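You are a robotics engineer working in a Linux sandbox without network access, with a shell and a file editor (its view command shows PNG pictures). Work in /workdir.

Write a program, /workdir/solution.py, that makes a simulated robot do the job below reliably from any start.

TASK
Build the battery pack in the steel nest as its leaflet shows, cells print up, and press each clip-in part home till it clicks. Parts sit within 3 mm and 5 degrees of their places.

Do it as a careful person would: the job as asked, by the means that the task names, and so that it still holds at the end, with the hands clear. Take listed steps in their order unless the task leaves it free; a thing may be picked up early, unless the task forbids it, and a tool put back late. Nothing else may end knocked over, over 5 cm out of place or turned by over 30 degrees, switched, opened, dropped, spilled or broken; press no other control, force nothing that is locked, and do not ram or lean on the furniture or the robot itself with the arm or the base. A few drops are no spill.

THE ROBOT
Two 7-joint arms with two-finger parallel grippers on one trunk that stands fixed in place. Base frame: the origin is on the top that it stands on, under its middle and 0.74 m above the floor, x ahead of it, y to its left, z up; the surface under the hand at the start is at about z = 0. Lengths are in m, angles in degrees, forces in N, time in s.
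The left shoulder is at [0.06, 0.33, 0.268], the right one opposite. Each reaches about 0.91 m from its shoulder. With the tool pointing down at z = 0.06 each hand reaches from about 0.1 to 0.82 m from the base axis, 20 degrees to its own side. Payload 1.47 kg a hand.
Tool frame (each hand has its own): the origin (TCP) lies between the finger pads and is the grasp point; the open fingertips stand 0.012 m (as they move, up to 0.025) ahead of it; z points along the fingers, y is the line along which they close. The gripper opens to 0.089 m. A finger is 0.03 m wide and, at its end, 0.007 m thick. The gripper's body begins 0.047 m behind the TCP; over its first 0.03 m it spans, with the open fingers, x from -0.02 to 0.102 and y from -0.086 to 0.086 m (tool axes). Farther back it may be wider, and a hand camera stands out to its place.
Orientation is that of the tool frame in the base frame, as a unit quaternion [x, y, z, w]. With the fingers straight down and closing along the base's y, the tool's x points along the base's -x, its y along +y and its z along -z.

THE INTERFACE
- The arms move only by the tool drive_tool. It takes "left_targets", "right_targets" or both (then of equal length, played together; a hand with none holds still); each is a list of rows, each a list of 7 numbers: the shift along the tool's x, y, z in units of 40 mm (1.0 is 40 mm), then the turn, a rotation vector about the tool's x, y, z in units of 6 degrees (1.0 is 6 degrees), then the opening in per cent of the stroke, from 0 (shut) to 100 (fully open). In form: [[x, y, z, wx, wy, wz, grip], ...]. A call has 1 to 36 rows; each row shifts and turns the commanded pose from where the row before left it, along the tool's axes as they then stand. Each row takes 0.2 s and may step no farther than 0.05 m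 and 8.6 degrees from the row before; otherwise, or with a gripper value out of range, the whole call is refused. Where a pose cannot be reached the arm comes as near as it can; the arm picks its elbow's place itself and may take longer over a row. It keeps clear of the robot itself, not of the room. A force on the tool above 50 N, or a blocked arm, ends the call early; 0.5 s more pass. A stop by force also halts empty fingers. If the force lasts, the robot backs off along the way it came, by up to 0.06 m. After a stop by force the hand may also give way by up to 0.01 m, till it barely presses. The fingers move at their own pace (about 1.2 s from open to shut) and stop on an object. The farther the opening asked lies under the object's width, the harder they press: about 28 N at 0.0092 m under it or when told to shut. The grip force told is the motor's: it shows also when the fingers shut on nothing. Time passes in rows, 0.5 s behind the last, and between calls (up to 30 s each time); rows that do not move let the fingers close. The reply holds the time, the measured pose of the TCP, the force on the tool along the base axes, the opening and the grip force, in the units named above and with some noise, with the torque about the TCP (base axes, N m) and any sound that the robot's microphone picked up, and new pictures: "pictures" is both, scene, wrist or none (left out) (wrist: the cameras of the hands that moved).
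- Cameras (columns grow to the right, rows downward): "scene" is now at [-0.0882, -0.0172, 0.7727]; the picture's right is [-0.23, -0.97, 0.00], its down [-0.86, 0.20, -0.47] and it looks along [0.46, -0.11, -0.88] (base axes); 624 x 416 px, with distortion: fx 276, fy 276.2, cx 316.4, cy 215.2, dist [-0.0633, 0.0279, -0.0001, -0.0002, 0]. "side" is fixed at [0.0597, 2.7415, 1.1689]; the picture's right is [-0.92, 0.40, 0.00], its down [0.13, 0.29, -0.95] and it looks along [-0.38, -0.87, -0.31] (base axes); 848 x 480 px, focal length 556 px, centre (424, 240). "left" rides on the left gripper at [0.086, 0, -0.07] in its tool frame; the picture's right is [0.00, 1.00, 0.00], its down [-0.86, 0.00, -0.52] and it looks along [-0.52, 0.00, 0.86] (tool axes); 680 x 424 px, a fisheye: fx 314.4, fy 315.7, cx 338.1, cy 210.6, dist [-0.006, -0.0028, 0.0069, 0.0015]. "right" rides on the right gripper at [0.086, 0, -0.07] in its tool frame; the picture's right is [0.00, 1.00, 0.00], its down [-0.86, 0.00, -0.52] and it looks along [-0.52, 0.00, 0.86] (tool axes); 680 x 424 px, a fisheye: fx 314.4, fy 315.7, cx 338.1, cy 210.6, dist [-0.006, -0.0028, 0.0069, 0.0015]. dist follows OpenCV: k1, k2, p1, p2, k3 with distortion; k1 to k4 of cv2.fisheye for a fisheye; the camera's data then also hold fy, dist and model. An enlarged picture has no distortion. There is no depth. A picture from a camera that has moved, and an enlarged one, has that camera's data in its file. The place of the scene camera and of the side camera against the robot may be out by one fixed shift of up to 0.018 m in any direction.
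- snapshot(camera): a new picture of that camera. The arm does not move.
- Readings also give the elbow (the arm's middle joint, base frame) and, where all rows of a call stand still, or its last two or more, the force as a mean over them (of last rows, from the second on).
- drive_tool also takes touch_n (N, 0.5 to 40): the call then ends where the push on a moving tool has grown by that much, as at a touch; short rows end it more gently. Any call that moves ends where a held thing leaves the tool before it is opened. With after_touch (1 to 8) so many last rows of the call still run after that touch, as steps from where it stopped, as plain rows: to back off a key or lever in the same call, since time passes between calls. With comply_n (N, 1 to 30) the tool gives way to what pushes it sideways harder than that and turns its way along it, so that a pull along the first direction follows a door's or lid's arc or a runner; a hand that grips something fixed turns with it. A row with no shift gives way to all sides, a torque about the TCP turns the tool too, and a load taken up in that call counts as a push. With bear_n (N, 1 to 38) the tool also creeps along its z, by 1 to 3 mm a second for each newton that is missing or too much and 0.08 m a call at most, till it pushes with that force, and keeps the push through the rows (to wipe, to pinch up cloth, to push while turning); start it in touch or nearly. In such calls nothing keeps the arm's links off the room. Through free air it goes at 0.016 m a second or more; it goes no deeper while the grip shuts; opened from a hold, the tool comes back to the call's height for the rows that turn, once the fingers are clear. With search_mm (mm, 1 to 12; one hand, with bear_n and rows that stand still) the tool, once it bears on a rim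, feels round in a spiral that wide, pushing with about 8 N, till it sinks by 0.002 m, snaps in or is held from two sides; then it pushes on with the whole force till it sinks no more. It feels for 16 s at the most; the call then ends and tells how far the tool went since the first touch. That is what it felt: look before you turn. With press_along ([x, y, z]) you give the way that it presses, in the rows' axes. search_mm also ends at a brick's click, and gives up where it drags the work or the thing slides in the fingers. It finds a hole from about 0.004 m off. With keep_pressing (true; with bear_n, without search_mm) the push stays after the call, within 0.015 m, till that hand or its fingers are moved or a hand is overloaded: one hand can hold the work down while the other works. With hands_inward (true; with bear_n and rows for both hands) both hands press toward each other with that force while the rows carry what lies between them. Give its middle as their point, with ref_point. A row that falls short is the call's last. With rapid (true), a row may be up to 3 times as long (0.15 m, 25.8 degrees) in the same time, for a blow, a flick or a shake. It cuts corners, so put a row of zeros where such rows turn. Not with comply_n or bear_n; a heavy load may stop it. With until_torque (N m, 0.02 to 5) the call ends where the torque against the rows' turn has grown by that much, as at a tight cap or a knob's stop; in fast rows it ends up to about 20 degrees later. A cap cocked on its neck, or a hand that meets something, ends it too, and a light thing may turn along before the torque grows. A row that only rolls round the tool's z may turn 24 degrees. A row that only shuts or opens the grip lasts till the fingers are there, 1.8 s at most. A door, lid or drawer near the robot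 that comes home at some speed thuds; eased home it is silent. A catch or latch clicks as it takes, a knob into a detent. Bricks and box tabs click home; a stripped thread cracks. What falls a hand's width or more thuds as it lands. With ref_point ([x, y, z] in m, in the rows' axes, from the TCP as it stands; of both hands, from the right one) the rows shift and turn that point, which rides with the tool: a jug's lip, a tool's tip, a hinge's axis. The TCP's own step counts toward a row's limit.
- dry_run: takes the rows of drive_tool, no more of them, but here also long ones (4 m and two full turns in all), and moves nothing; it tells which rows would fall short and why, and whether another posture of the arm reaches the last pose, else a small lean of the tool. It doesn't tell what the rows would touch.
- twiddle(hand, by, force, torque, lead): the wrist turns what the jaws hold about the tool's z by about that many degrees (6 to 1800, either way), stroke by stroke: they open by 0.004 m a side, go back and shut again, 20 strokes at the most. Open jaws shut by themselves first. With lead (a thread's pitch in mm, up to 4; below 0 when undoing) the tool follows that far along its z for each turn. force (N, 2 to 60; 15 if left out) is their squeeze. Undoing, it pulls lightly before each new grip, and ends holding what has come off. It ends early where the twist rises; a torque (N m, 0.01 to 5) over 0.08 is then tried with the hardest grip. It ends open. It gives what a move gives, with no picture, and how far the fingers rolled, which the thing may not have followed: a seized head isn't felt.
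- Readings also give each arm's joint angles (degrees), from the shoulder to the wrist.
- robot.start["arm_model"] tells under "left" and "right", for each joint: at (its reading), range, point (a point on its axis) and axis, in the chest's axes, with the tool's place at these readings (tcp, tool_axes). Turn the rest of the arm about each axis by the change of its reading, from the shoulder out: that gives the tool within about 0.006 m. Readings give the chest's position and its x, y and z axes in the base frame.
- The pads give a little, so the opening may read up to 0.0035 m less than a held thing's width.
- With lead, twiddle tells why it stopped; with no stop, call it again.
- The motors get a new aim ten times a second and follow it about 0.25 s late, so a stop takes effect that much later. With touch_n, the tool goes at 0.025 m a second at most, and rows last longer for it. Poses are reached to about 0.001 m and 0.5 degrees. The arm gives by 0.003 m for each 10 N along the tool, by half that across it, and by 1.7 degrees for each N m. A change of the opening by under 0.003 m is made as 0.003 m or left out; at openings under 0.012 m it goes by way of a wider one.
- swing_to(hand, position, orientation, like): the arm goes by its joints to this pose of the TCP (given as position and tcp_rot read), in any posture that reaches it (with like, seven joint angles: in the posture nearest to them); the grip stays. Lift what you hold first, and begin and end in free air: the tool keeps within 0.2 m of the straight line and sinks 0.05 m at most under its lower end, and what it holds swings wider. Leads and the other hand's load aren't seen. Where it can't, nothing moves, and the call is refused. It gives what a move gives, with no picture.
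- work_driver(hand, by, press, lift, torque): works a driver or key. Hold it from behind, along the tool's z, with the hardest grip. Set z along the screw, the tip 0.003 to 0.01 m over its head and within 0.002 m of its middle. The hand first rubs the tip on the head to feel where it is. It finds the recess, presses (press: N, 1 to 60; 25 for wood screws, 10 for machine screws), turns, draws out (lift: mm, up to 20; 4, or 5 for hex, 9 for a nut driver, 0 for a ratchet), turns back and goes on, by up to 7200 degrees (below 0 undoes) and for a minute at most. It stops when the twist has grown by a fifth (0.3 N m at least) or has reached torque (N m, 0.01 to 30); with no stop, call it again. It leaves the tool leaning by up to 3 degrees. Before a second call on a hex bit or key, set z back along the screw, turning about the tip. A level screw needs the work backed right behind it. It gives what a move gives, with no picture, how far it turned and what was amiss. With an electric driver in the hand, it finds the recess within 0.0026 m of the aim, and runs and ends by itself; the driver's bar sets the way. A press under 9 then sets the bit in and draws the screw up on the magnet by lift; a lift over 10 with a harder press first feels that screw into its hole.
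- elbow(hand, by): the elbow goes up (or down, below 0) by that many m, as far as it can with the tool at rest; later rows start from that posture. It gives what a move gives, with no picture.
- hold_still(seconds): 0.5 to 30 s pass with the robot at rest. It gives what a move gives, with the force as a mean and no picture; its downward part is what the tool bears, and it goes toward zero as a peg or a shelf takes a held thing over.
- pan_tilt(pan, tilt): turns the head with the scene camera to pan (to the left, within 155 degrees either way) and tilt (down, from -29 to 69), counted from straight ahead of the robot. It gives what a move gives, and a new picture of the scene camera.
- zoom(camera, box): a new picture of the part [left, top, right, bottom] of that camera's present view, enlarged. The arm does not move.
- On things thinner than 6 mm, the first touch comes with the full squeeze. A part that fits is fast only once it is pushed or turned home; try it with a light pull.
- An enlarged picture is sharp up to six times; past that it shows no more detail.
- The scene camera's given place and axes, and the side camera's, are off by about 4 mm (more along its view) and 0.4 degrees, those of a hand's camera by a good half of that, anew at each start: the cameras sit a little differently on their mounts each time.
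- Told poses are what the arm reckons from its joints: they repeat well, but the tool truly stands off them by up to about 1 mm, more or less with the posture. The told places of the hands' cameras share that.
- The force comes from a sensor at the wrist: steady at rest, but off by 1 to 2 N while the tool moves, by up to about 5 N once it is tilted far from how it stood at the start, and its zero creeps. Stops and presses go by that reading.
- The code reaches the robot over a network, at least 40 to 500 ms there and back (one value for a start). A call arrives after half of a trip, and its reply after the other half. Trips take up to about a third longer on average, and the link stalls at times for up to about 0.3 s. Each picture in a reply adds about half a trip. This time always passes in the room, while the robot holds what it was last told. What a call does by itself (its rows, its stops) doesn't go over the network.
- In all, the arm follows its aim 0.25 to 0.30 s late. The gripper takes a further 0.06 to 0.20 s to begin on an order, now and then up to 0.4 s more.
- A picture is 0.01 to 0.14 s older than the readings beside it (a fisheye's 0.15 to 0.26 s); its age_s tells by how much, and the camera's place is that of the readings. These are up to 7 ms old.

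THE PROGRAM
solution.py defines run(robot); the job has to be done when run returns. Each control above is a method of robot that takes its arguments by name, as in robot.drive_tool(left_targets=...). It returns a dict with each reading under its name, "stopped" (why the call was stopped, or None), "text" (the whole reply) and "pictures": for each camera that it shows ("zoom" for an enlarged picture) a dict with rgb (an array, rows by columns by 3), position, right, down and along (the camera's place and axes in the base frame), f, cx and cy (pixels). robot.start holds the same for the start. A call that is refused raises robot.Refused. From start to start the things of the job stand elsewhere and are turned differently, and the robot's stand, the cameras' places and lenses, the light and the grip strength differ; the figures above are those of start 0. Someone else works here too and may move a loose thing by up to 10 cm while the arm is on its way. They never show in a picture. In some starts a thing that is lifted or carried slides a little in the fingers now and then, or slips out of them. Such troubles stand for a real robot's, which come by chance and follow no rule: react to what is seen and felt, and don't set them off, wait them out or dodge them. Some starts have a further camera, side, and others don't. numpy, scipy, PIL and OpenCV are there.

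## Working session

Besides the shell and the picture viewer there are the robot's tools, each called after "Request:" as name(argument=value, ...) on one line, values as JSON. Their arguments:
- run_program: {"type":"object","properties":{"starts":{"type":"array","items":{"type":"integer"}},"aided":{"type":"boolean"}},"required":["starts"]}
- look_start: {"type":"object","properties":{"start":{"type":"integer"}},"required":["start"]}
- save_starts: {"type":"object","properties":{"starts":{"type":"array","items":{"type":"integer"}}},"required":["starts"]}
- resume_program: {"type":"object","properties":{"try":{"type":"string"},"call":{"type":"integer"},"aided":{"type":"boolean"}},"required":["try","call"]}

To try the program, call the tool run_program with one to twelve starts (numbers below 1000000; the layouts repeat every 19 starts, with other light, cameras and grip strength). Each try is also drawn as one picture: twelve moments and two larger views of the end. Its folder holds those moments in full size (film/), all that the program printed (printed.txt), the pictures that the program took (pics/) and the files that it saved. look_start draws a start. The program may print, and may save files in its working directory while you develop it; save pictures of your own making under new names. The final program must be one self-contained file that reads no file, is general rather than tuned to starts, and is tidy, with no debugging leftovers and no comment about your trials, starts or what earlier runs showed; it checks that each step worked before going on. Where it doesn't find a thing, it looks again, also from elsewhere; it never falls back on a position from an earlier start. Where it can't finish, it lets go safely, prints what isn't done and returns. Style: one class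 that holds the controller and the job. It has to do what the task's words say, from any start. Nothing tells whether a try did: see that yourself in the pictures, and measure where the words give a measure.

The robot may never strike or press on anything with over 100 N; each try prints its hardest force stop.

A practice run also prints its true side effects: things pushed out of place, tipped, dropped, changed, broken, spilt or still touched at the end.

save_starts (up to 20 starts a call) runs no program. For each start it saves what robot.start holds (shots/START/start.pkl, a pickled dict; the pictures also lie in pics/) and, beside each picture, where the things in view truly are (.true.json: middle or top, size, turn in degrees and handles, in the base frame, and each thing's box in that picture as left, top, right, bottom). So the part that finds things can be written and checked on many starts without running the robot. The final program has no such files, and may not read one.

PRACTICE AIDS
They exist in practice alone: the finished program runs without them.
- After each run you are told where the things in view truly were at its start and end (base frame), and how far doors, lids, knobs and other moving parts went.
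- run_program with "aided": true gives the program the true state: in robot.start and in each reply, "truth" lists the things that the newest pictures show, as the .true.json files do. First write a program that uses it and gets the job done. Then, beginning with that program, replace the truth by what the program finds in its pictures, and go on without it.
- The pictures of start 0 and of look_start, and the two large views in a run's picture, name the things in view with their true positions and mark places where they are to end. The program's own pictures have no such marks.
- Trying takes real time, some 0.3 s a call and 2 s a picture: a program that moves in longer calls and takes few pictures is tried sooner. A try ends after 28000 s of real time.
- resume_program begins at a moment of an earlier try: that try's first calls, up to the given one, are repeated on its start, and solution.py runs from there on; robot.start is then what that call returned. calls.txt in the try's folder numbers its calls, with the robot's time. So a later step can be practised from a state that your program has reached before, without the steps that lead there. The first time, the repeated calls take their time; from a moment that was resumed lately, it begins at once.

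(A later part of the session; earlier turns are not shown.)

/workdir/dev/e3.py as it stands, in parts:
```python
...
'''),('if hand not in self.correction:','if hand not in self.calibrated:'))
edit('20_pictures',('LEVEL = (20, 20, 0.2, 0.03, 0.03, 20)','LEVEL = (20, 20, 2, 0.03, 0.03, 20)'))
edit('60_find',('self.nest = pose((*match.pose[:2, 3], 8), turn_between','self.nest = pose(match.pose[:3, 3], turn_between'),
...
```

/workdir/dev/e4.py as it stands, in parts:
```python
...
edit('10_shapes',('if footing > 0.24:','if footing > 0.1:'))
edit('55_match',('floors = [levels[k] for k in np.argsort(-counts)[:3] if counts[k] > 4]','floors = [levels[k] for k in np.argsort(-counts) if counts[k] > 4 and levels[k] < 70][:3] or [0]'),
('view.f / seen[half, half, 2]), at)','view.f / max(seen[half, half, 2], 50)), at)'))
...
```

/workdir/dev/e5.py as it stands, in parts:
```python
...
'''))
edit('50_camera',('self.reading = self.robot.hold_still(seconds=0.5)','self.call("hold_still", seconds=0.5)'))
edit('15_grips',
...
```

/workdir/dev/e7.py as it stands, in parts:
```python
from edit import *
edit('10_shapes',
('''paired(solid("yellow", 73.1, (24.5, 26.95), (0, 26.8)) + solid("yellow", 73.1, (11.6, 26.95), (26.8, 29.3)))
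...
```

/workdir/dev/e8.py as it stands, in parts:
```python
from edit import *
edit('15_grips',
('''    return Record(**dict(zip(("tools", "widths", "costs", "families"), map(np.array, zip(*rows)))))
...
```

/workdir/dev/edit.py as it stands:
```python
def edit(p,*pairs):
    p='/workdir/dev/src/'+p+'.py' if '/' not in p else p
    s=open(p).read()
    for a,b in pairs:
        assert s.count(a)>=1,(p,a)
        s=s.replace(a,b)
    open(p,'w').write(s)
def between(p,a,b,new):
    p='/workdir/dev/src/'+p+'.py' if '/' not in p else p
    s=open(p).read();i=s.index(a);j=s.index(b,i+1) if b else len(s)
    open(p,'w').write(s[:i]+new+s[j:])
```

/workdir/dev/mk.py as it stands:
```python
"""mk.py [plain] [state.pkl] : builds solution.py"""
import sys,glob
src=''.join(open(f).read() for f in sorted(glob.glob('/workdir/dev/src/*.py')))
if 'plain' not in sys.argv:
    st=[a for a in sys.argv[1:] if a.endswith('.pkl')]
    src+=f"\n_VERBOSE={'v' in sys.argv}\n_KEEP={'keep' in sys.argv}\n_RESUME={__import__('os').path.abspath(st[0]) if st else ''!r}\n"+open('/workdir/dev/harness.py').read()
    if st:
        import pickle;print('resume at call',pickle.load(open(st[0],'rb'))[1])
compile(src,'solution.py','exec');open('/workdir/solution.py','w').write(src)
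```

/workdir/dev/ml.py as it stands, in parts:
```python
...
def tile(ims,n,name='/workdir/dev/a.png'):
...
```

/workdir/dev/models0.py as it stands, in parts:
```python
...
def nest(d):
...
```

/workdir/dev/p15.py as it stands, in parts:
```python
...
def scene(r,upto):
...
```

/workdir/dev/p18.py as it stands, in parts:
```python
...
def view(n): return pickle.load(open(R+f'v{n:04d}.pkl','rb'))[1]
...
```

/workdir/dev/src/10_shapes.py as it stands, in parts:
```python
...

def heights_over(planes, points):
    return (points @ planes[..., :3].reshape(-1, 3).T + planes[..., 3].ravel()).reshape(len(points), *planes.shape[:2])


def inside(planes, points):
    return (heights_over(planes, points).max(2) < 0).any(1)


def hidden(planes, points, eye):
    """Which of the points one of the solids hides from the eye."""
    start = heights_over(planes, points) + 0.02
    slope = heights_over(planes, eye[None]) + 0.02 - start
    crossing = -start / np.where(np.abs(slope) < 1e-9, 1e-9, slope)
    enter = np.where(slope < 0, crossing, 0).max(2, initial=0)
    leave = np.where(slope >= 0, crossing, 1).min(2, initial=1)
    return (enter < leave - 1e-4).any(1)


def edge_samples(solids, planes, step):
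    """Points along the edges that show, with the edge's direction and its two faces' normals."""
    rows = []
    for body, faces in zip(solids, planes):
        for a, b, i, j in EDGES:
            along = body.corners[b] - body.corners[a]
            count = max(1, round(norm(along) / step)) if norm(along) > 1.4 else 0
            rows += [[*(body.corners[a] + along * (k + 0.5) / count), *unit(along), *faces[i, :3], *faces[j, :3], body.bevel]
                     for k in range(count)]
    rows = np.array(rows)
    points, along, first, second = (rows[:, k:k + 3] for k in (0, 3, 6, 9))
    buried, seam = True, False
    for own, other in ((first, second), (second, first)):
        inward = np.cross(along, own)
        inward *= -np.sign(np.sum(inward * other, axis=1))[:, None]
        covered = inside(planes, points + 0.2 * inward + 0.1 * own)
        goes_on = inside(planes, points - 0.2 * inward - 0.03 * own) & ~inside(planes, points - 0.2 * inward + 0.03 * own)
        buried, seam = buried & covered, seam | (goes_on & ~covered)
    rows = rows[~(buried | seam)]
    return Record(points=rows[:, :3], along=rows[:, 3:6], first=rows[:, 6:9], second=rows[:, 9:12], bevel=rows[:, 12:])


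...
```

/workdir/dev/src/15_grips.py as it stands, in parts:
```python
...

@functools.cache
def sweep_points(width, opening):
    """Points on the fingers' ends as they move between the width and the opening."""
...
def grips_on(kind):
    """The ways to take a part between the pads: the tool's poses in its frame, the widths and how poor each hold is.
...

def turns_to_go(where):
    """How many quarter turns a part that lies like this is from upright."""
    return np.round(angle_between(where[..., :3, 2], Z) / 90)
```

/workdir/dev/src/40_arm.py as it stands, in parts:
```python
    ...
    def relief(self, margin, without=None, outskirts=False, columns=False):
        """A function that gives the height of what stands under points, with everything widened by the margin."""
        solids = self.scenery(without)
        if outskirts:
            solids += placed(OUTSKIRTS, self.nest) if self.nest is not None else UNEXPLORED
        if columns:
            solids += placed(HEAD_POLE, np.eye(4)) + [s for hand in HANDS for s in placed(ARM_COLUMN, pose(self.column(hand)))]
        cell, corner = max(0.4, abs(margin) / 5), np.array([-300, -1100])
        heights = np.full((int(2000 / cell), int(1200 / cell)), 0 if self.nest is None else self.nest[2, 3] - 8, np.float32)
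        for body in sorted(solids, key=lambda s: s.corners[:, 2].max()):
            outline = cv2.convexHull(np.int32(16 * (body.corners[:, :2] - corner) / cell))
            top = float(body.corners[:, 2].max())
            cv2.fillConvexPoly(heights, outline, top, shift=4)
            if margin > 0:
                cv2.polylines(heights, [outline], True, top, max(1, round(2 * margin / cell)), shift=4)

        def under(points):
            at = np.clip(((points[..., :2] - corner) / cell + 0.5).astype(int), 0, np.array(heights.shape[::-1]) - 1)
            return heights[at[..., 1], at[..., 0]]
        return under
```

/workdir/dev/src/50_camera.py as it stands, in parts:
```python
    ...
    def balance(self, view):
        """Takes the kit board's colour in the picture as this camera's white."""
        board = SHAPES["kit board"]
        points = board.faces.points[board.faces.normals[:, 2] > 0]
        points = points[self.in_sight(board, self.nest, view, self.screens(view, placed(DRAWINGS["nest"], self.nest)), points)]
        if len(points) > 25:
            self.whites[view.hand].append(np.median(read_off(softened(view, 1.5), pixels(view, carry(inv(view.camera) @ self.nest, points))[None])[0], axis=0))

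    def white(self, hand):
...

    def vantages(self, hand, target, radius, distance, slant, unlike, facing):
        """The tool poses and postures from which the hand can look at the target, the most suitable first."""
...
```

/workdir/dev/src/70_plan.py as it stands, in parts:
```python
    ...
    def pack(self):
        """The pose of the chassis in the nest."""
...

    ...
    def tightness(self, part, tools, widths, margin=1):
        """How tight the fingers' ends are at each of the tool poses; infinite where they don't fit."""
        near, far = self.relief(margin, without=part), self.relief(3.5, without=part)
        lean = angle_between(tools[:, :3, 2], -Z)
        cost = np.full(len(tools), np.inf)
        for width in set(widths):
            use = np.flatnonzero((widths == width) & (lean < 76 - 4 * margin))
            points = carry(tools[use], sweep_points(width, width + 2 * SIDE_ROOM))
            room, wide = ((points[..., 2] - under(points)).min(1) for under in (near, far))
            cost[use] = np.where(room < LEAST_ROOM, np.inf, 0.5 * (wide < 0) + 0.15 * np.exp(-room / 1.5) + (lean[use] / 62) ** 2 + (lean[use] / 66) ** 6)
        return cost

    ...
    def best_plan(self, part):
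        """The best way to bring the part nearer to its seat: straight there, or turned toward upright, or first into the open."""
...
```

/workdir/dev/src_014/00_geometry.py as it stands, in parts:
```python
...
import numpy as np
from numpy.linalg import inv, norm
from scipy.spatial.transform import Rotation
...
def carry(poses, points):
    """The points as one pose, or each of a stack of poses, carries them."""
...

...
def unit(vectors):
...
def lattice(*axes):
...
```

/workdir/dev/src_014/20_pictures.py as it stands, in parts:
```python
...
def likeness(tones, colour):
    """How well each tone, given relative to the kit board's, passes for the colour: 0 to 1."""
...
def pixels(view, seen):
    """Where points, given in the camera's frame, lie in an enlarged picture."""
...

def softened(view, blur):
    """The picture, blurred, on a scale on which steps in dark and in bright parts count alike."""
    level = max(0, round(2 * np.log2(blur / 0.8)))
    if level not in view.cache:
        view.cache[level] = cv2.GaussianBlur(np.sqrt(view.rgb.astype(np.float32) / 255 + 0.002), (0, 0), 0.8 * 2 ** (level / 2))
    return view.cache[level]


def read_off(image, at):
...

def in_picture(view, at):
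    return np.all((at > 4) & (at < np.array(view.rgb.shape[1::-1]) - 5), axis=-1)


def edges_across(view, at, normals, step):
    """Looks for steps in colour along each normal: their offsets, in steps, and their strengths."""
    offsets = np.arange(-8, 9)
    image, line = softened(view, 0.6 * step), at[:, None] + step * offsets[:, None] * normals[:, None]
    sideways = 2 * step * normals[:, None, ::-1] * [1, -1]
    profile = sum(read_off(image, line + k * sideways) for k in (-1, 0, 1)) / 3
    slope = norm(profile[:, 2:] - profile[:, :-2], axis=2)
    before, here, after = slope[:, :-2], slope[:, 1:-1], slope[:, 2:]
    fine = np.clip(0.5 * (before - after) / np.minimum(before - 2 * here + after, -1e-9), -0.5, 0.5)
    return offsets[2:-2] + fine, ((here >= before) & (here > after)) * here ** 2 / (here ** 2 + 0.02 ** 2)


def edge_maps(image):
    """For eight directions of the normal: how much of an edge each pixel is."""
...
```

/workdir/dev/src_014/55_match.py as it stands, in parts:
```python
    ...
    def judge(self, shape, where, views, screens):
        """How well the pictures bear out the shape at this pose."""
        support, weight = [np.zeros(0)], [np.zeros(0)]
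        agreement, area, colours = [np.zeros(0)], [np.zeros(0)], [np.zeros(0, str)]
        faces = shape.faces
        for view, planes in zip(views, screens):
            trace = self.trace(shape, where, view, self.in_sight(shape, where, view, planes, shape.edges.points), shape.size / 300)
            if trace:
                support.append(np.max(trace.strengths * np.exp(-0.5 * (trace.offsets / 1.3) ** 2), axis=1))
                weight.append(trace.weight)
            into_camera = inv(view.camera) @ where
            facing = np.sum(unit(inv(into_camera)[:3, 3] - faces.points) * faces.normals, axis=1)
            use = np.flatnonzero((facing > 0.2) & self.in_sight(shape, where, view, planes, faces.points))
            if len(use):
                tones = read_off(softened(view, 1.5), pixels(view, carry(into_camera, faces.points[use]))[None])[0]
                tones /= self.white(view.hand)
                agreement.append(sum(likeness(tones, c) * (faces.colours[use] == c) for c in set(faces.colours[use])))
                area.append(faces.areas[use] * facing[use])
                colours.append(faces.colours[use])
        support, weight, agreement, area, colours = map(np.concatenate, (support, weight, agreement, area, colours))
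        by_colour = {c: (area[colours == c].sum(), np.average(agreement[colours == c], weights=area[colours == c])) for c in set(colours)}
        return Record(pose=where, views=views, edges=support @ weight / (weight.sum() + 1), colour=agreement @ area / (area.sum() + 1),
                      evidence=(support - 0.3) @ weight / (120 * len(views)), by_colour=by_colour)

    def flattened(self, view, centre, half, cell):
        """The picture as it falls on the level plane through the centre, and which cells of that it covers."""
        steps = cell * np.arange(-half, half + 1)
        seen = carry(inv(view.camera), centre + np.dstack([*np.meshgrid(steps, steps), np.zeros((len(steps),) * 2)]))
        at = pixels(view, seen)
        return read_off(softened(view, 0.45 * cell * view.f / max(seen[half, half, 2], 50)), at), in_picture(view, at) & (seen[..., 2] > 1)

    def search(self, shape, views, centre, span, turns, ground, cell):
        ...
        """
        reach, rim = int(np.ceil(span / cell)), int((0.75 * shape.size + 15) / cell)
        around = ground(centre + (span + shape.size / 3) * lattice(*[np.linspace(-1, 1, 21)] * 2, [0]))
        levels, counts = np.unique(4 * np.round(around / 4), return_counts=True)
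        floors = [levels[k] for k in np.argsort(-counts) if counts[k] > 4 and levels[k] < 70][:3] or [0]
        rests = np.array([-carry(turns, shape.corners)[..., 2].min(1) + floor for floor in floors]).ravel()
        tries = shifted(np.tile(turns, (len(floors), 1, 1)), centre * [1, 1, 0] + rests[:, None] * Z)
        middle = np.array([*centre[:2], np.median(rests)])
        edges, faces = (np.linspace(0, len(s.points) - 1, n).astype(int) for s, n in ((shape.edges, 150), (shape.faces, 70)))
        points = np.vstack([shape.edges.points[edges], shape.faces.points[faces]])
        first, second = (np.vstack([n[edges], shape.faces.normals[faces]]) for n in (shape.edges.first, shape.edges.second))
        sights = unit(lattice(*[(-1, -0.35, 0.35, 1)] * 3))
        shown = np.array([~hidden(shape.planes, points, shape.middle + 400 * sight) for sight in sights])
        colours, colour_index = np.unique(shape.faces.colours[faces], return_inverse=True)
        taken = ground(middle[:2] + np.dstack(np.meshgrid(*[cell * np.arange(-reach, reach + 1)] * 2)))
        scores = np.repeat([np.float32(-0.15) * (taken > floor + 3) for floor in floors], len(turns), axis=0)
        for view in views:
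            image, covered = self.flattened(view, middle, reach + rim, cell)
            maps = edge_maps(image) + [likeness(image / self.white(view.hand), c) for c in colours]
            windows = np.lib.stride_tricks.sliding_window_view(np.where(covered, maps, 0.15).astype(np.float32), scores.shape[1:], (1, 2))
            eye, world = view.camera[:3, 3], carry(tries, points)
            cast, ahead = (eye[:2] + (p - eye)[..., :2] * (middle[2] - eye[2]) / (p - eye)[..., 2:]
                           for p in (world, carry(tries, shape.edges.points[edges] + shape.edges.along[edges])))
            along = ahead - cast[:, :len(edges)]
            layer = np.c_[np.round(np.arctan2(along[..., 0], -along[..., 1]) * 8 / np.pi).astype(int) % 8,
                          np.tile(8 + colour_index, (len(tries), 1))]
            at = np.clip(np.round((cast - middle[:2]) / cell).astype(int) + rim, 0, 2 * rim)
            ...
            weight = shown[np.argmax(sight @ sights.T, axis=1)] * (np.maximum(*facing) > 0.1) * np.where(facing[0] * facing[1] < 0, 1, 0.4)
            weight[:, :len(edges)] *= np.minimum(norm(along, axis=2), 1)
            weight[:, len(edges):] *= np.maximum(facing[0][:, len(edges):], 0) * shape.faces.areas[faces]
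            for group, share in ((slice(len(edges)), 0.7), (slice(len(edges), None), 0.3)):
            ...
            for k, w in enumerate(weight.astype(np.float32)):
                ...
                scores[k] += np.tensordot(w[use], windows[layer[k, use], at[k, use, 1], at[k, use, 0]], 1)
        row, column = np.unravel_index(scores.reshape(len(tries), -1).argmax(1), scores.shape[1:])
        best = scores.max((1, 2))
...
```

```bash
cd /workdir/dev; grep -n "softened\|read_off\|heights_over\|planes_of" src/*.py | cut -c1-140; cat > e9.py <<'EOF'
from edit import *
between('10_shapes','def heights_over','def edge_samples','''def heights_over(planes, points):
    """How far the points are outside the planes: face, solid, point."""
    return np.swapaxes(planes, 0, 1).astype(np.float32) @ np.c_[points, np.ones(len(points))].T.astype(np.float32)


def inside(planes, points):
    return (heights_over(planes, points).max(0) < 0).any(0)


def hidden(planes, points, eye):
    """Which of the points one of the solids hides from the eye."""
    start, end = heights_over(planes, points) + 0.02, heights_over(planes, eye[None]) + 0.02
    near = ~((start > 0) & (end > 0)).any(0).all(1)
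    start, slope = start[:, near], end[:, near] - start[:, near]
    crossing = -start / np.where(np.abs(slope) < 1e-6, 1e-6, slope)
    enter = np.where(slope < 0, crossing, 0).max(0, initial=0)
    leave = np.where(slope >= 0, crossing, 1).min(0, initial=1)
    return (enter < leave - 1e-4).any(0)


''')
between('20_pictures','def softened','def in_picture','''def tones_at(view, at, blur):
    """The blurred picture's colours at a grid of places, on a scale on which steps in dark and in bright parts count alike."""
    level = max(0, round(2 * np.log2(blur / 0.8)))
    shrink = 2 ** max(0, (level - 1) // 2)
    if level not in view.cache:
        image = cv2.GaussianBlur(np.sqrt(view.rgb.astype(np.float32) / 255 + 0.002), (0, 0), 0.8 * 2 ** (level / 2))
        view.cache[level] = np.uint16(60000 * image[::shrink, ::shrink])
    at = np.float32(at / shrink)
    return cv2.remap(view.cache[level], at[..., 0], at[..., 1], cv2.INTER_LINEAR, borderMode=cv2.BORDER_REPLICATE) / np.float32(60000)


''')
edit('20_pictures',('image, line = softened(view, 0.6 * step), at[:, None]','line = at[:, None]'),
 ('read_off(image, line + k * sideways)','tones_at(view, line + k * sideways, 0.6 * step)'))
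edit('50_camera',('read_off(softened(view, 1.5), pixels(view, carry(inv(view.camera) @ self.nest, points))[None])[0]','tones_at(view, pixels(view, carry(inv(view.camera) @ self.nest, points))[None], 1.5)[0]'))
edit('55_match',('read_off(softened(view, 1.5), pixels(view, carry(into_camera, faces.points[use]))[None])[0]','tones_at(view, pixels(view, carry(into_camera, faces.points[use]))[None], 1.5)[0]'),
 ('read_off(softened(view, 0.45 * cell * view.f / max(seen[half, half, 2], 50)), at)','tones_at(view, at, 0.45 * cell * view.f / max(seen[half, half, 2], 50))'))
between('40_arm','        cell, corner = max(0.4','        for body in sorted','''        corners = np.concatenate([np.array([[300.0, 0, 0]])] + [body.corners for body in solids])[:, :2]
        corner, far = np.maximum(corners.min(0) - margin - 9, [-300, -1100]), np.minimum(corners.max(0) + margin + 9, 900)
        cell = max(0.4, margin / 5)
        heights = np.full(np.int32((far - corner) / cell)[::-1], 0 if self.nest is None else self.nest[2, 3] - 8, np.float32)
''')
between('55_match','        edges, faces = (np.linspace','        taken = ground','''        sketch = sketch_of(shape)
''')
between('55_match','            maps = edge_maps(image)','        row, column = np.unravel','''            maps = edge_maps(image) + [likeness(image / self.white(view.hand), colour) for colour in sketch.colours]
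            windows = sliding_window_view(np.where(covered, maps, 0.15).astype(np.float32), scores.shape[1:], (1, 2))
            for first in range(0, len(tries), 400):
                layers, cast, weights = cast_sketch(sketch, tries[first:first + 400], view.camera[:3, 3], middle[2])
                at = np.clip(np.round((cast - middle[:2]) / cell).astype(int) + rim, 0, 2 * rim)
                for k, weight in enumerate(np.float32(weights / len(views))):
                    use = np.flatnonzero(weight)
                    shown = windows[layers[k, use], at[k, use, 1], at[k, use, 0]]
                    scores[first + k] += (weight[use] @ shown.reshape(len(use), scores[0].size)).reshape(scores[0].shape)
''')
edit('00_geometry',('from numpy.linalg import inv, norm','from numpy.lib.stride_tricks import sliding_window_view\nfrom numpy.linalg import inv, norm'))
s=open('src/20_pictures.py').read()
s+='''

def sketch_of(shape):
    """A few edge points of the shape, followed by a few face points, and from which sides each of them shows."""
    if not hasattr(shape, "sketch"):
        edges, faces = (np.linspace(0, len(s.points) - 1, n).astype(int) for s, n in ((shape.edges, 150), (shape.faces, 70)))
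        points, sights = np.vstack([shape.edges.points[edges], shape.faces.points[faces]]), unit(lattice(*[(-1, -0.35, 0.35, 1)] * 3))
        colours, colour_index = np.unique(shape.faces.colours[faces], return_inverse=True)
        shape.sketch = Record(
            points=points, ahead=shape.edges.points[edges] + shape.edges.along[edges], middle=shape.middle, sights=sights,
            normals=[np.vstack([side[edges], shape.faces.normals[faces]]) for side in (shape.edges.first, shape.edges.second)],
            shown=np.array([~hidden(shape.planes, points, shape.middle + 400 * sight) for sight in sights]),
            areas=shape.faces.areas[faces], colours=colours, colour_index=colour_index)
    return shape.sketch


def cast_sketch(sketch, poses, eye, height):
    """Casts the sketch, in each of the poses, from the eye on to a level plane.

    Gives for each point the map that it is to be looked up in (eight edge directions, then the
    colours), its place and its weight.
    """
    rays, count = [carry(poses, points) - eye for points in (sketch.points, sketch.ahead)], len(sketch.ahead)
    cast, ahead = (eye[:2] + ray[..., :2] * ((height - eye[2]) / ray[..., 2:]) for ray in rays)
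    along = ahead - cast[:, :count]
    directions = np.round(np.arctan2(along[..., 0], -along[..., 1]) * 8 / np.pi).astype(int) % 8
    sight = unit(carry(inv(poses), eye[None])[:, 0] - sketch.middle)
    first, second = (sight @ normals.T for normals in sketch.normals)
    weights = sketch.shown[np.argmax(sight @ sketch.sights.T, axis=1)] * (np.maximum(first, second) > 0.1)
    edges = weights[:, :count] * np.where(first * second < 0, 1, 0.4)[:, :count] * np.minimum(np.hypot(*along.T).T, 1)
    faces = weights[:, count:] * np.maximum(first[:, count:], 0) * sketch.areas
    weights = [share * group / (group.sum(1, keepdims=True) + 1e-6) for group, share in ((edges, 0.7), (faces, 0.3))]
    return np.c_[directions, np.tile(8 + sketch.colour_index, (len(poses), 1))], cast, np.hstack(weights)
'''
open('src/20_pictures.py','w').write(s)
EOF
python e9.py; sed -i 's/^views=\[v for/print("loaded",rss());views=[v for/' p21.py; python p21.py 20 2>&1 | cut -c1-150
```

```text
src/10_shapes.py:81:def planes_of(solids):
src/10_shapes.py:88:def heights_over(planes, points):
src/10_shapes.py:93:    return (heights_over(planes, points).max(2) < 0).any(1)
src/10_shapes.py:98:    start = heights_over(planes, points) + 0.02
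src/10_shapes.py:99:    slope = heights_over(planes, eye[None]) + 0.02 - start
src/10_shapes.py:150:    size, planes = norm(high - low), planes_of(solids)
src/10_shapes.py:244:HAND_BODY_POINTS = np.concatenate([wire_points(HAND_BODY, 25), face_samples(HAND_BODY, planes_of(HAND_BODY), 25).points
src/20_pictures.py:43:def softened(view, blur):
src/20_pictures.py:51:def read_off(image, at):
src/20_pictures.py:63:    image, line = softened(view, 0.6 * step), at[:, None] + step * offsets[:, None] * normals[:, None]
src/20_pictures.py:65:    profile = sum(read_off(image, line + k * sideways) for k in (-1, 0, 1)) / 3
src/50_camera.py:33:            self.whites[view.hand].append(np.median(read_off(softened(view, 1.5), pixels(view, carry(inv(view.camera) @ 
src/55_match.py:5:        return planes_of(placed(view.screens, view.tool) + others)
src/55_match.py:89:                tones = read_off(softened(view, 1.5), pixels(view, carry(into_camera, faces.points[use]))[None])[0]
src/55_match.py:104:        return read_off(softened(view, 0.45 * cell * view.f / max(seen[half, half, 2], 50)), at), in_picture(view, at) &
src/60_find.py:6:        ground, under = self.relief(0, without=part), planes_of(others)
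import 0.6 92
33 [(680, 680, 3), (680, 680, 3), (680, 680, 3), (680, 680, 3), (680, 680, 3), (680, 680, 3), (680, 680, 3), (680, 680, 3), (680, 680, 3), (680, 680, 
[(0, 561), (1, 561), (2, 559), (3, 421), (4, 423), (5, 420), (6, 421), (7, 421), (8, 421), (9, 201), (10, 271), (11, 201)]
loaded 185
survey 6 18.6 197 ['cell']
chassis [-269.58  -51.47    4.98]
protection board [161.97 177.01   6.23]
cell [160.55  29.84  -0.35]
spacer pad [136.31 113.67   9.44]
cell [  55.52 -125.95    8.93]
tab bridge [202.   -13.76   7.02]
terminal block [303.88 127.84   0.15]
fuse [221.34  82.48   1.33]
cover [-132.75  183.33    0.98]
terminal cap [272.42 227.88   2.15]
         6864531 function calls (6852483 primitive calls) in 18.617 seconds

   Ordered by: internal time
   List reduced from 278 to 14 due to restriction <14>

   ncalls  tottime  percall  cumtime  percall filename:lineno(function)
      217    7.665    0.035   13.209    0.061 <string>:985(search)
      689    1.107    0.002    3.086    0.004 <string>:530(cast_sketch)
    23573    1.000    0.000    1.032    0.000 <string>:34(carry)
   107989    0.976    0.000    0.976    0.000 {method 'reduce' of 'numpy.ufunc' objects}
     2067    0.942    0.000    0.942    0.000 <string>:537(<genexpr>)
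     5172    0.624    0.000    1.067    0.000 <string>:169(hidden)
      266    0.437    0.002    4.666    0.018 <string>:918(fit)
     7419    0.368    0.000    0.368    0.000 {remap}
     2002    0.243    0.000    0.946    0.000 <string>:481(edges_across)
   238325    0.216    0.000    0.216    0.000 {method 'nonzero' of 'numpy.ndarray' objects}
     1776    0.193    0.000    0.193    0.000 {GaussianBlur}
     7419    0.161    0.000    0.724    0.000 <string>:466(tones_at)
```

```bash
cd /workdir/dev; cat > p22.py <<'EOF'
import resource
from p15 import *
def rss(): return resource.getrusage(resource.RUSAGE_SELF).ru_maxrss//1024
print(rss())
b,_=scene('20',0)
for p in b.parts:
    t=time.time();pl=b.best_plan(p);print(p.kind,len(grips_on(p.kind).costs),round(time.time()-t,1),rss(),round(pl.costs[0],1))
    p.pose=b.pack()@p.seat;p.home=True
t=time.time();v=b.vantages('right',b.nest[:3,3],100,260,25,[],None);print(time.time()-t,rss())
EOF
python p22.py
```

```text
92
chassis 23270 0.9 147 0.3
protection board 66287 2.6 371 1.6
cell 42590 1.5 371 1.0
spacer pad 41230 1.5 371 1.0
cell 42590 0.4 371 0.5
tab bridge 77660 5.8 438 10.5
terminal block 77836 3.0 438 2.8
fuse 62088 4.5 438 13.0
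cover 27180 1.2 438 0.7
terminal cap 77444 2.9 438 2.6
0.13174724578857422 438
```

```bash
cd /workdir/dev; cat > e10.py <<'EOF'
from edit import *
edit('15_grips',('@functools.cache\ndef grips_on','@functools.lru_cache(maxsize=1)\ndef grips_on'),
('''def turns_to_go''','''def batches(widths):
    """Each of the finite widths with the indices of the grips that have it, a few hundred at a time."""
    for width in set(widths[np.isfinite(widths)]):
        use = np.flatnonzero(widths == width)
        for first in range(0, len(use), 500):
            yield width, use[first:first + 500]


def turns_to_go'''))
edit('70_plan',('''        for width in set(widths):
            use = np.flatnonzero((widths == width) & (lean < 76 - 4 * margin))
''','''        for width, use in batches(np.where(lean < 76 - 4 * margin, widths, np.inf)):
'''),('''        for width in set(widths):
            use = np.flatnonzero(widths == width)
''','''        for width, use in batches(widths):
'''))
EOF
python e10.py; python p22.py; python mk.py; rm -rf ../runs/016_*
```

```text
92
chassis 23270 0.9 125 0.3
protection board 66287 2.5 154 1.6
cell 42590 1.4 154 1.0
spacer pad 41230 1.3 154 1.0
cell 42590 1.4 154 0.5
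tab bridge 77660 5.4 159 10.5
terminal block 77836 2.9 161 2.8
fuse 62088 4.3 169 13.0
cover 27180 1.2 169 0.7
terminal cap 77444 2.7 169 2.6
0.12836170196533203 169
```

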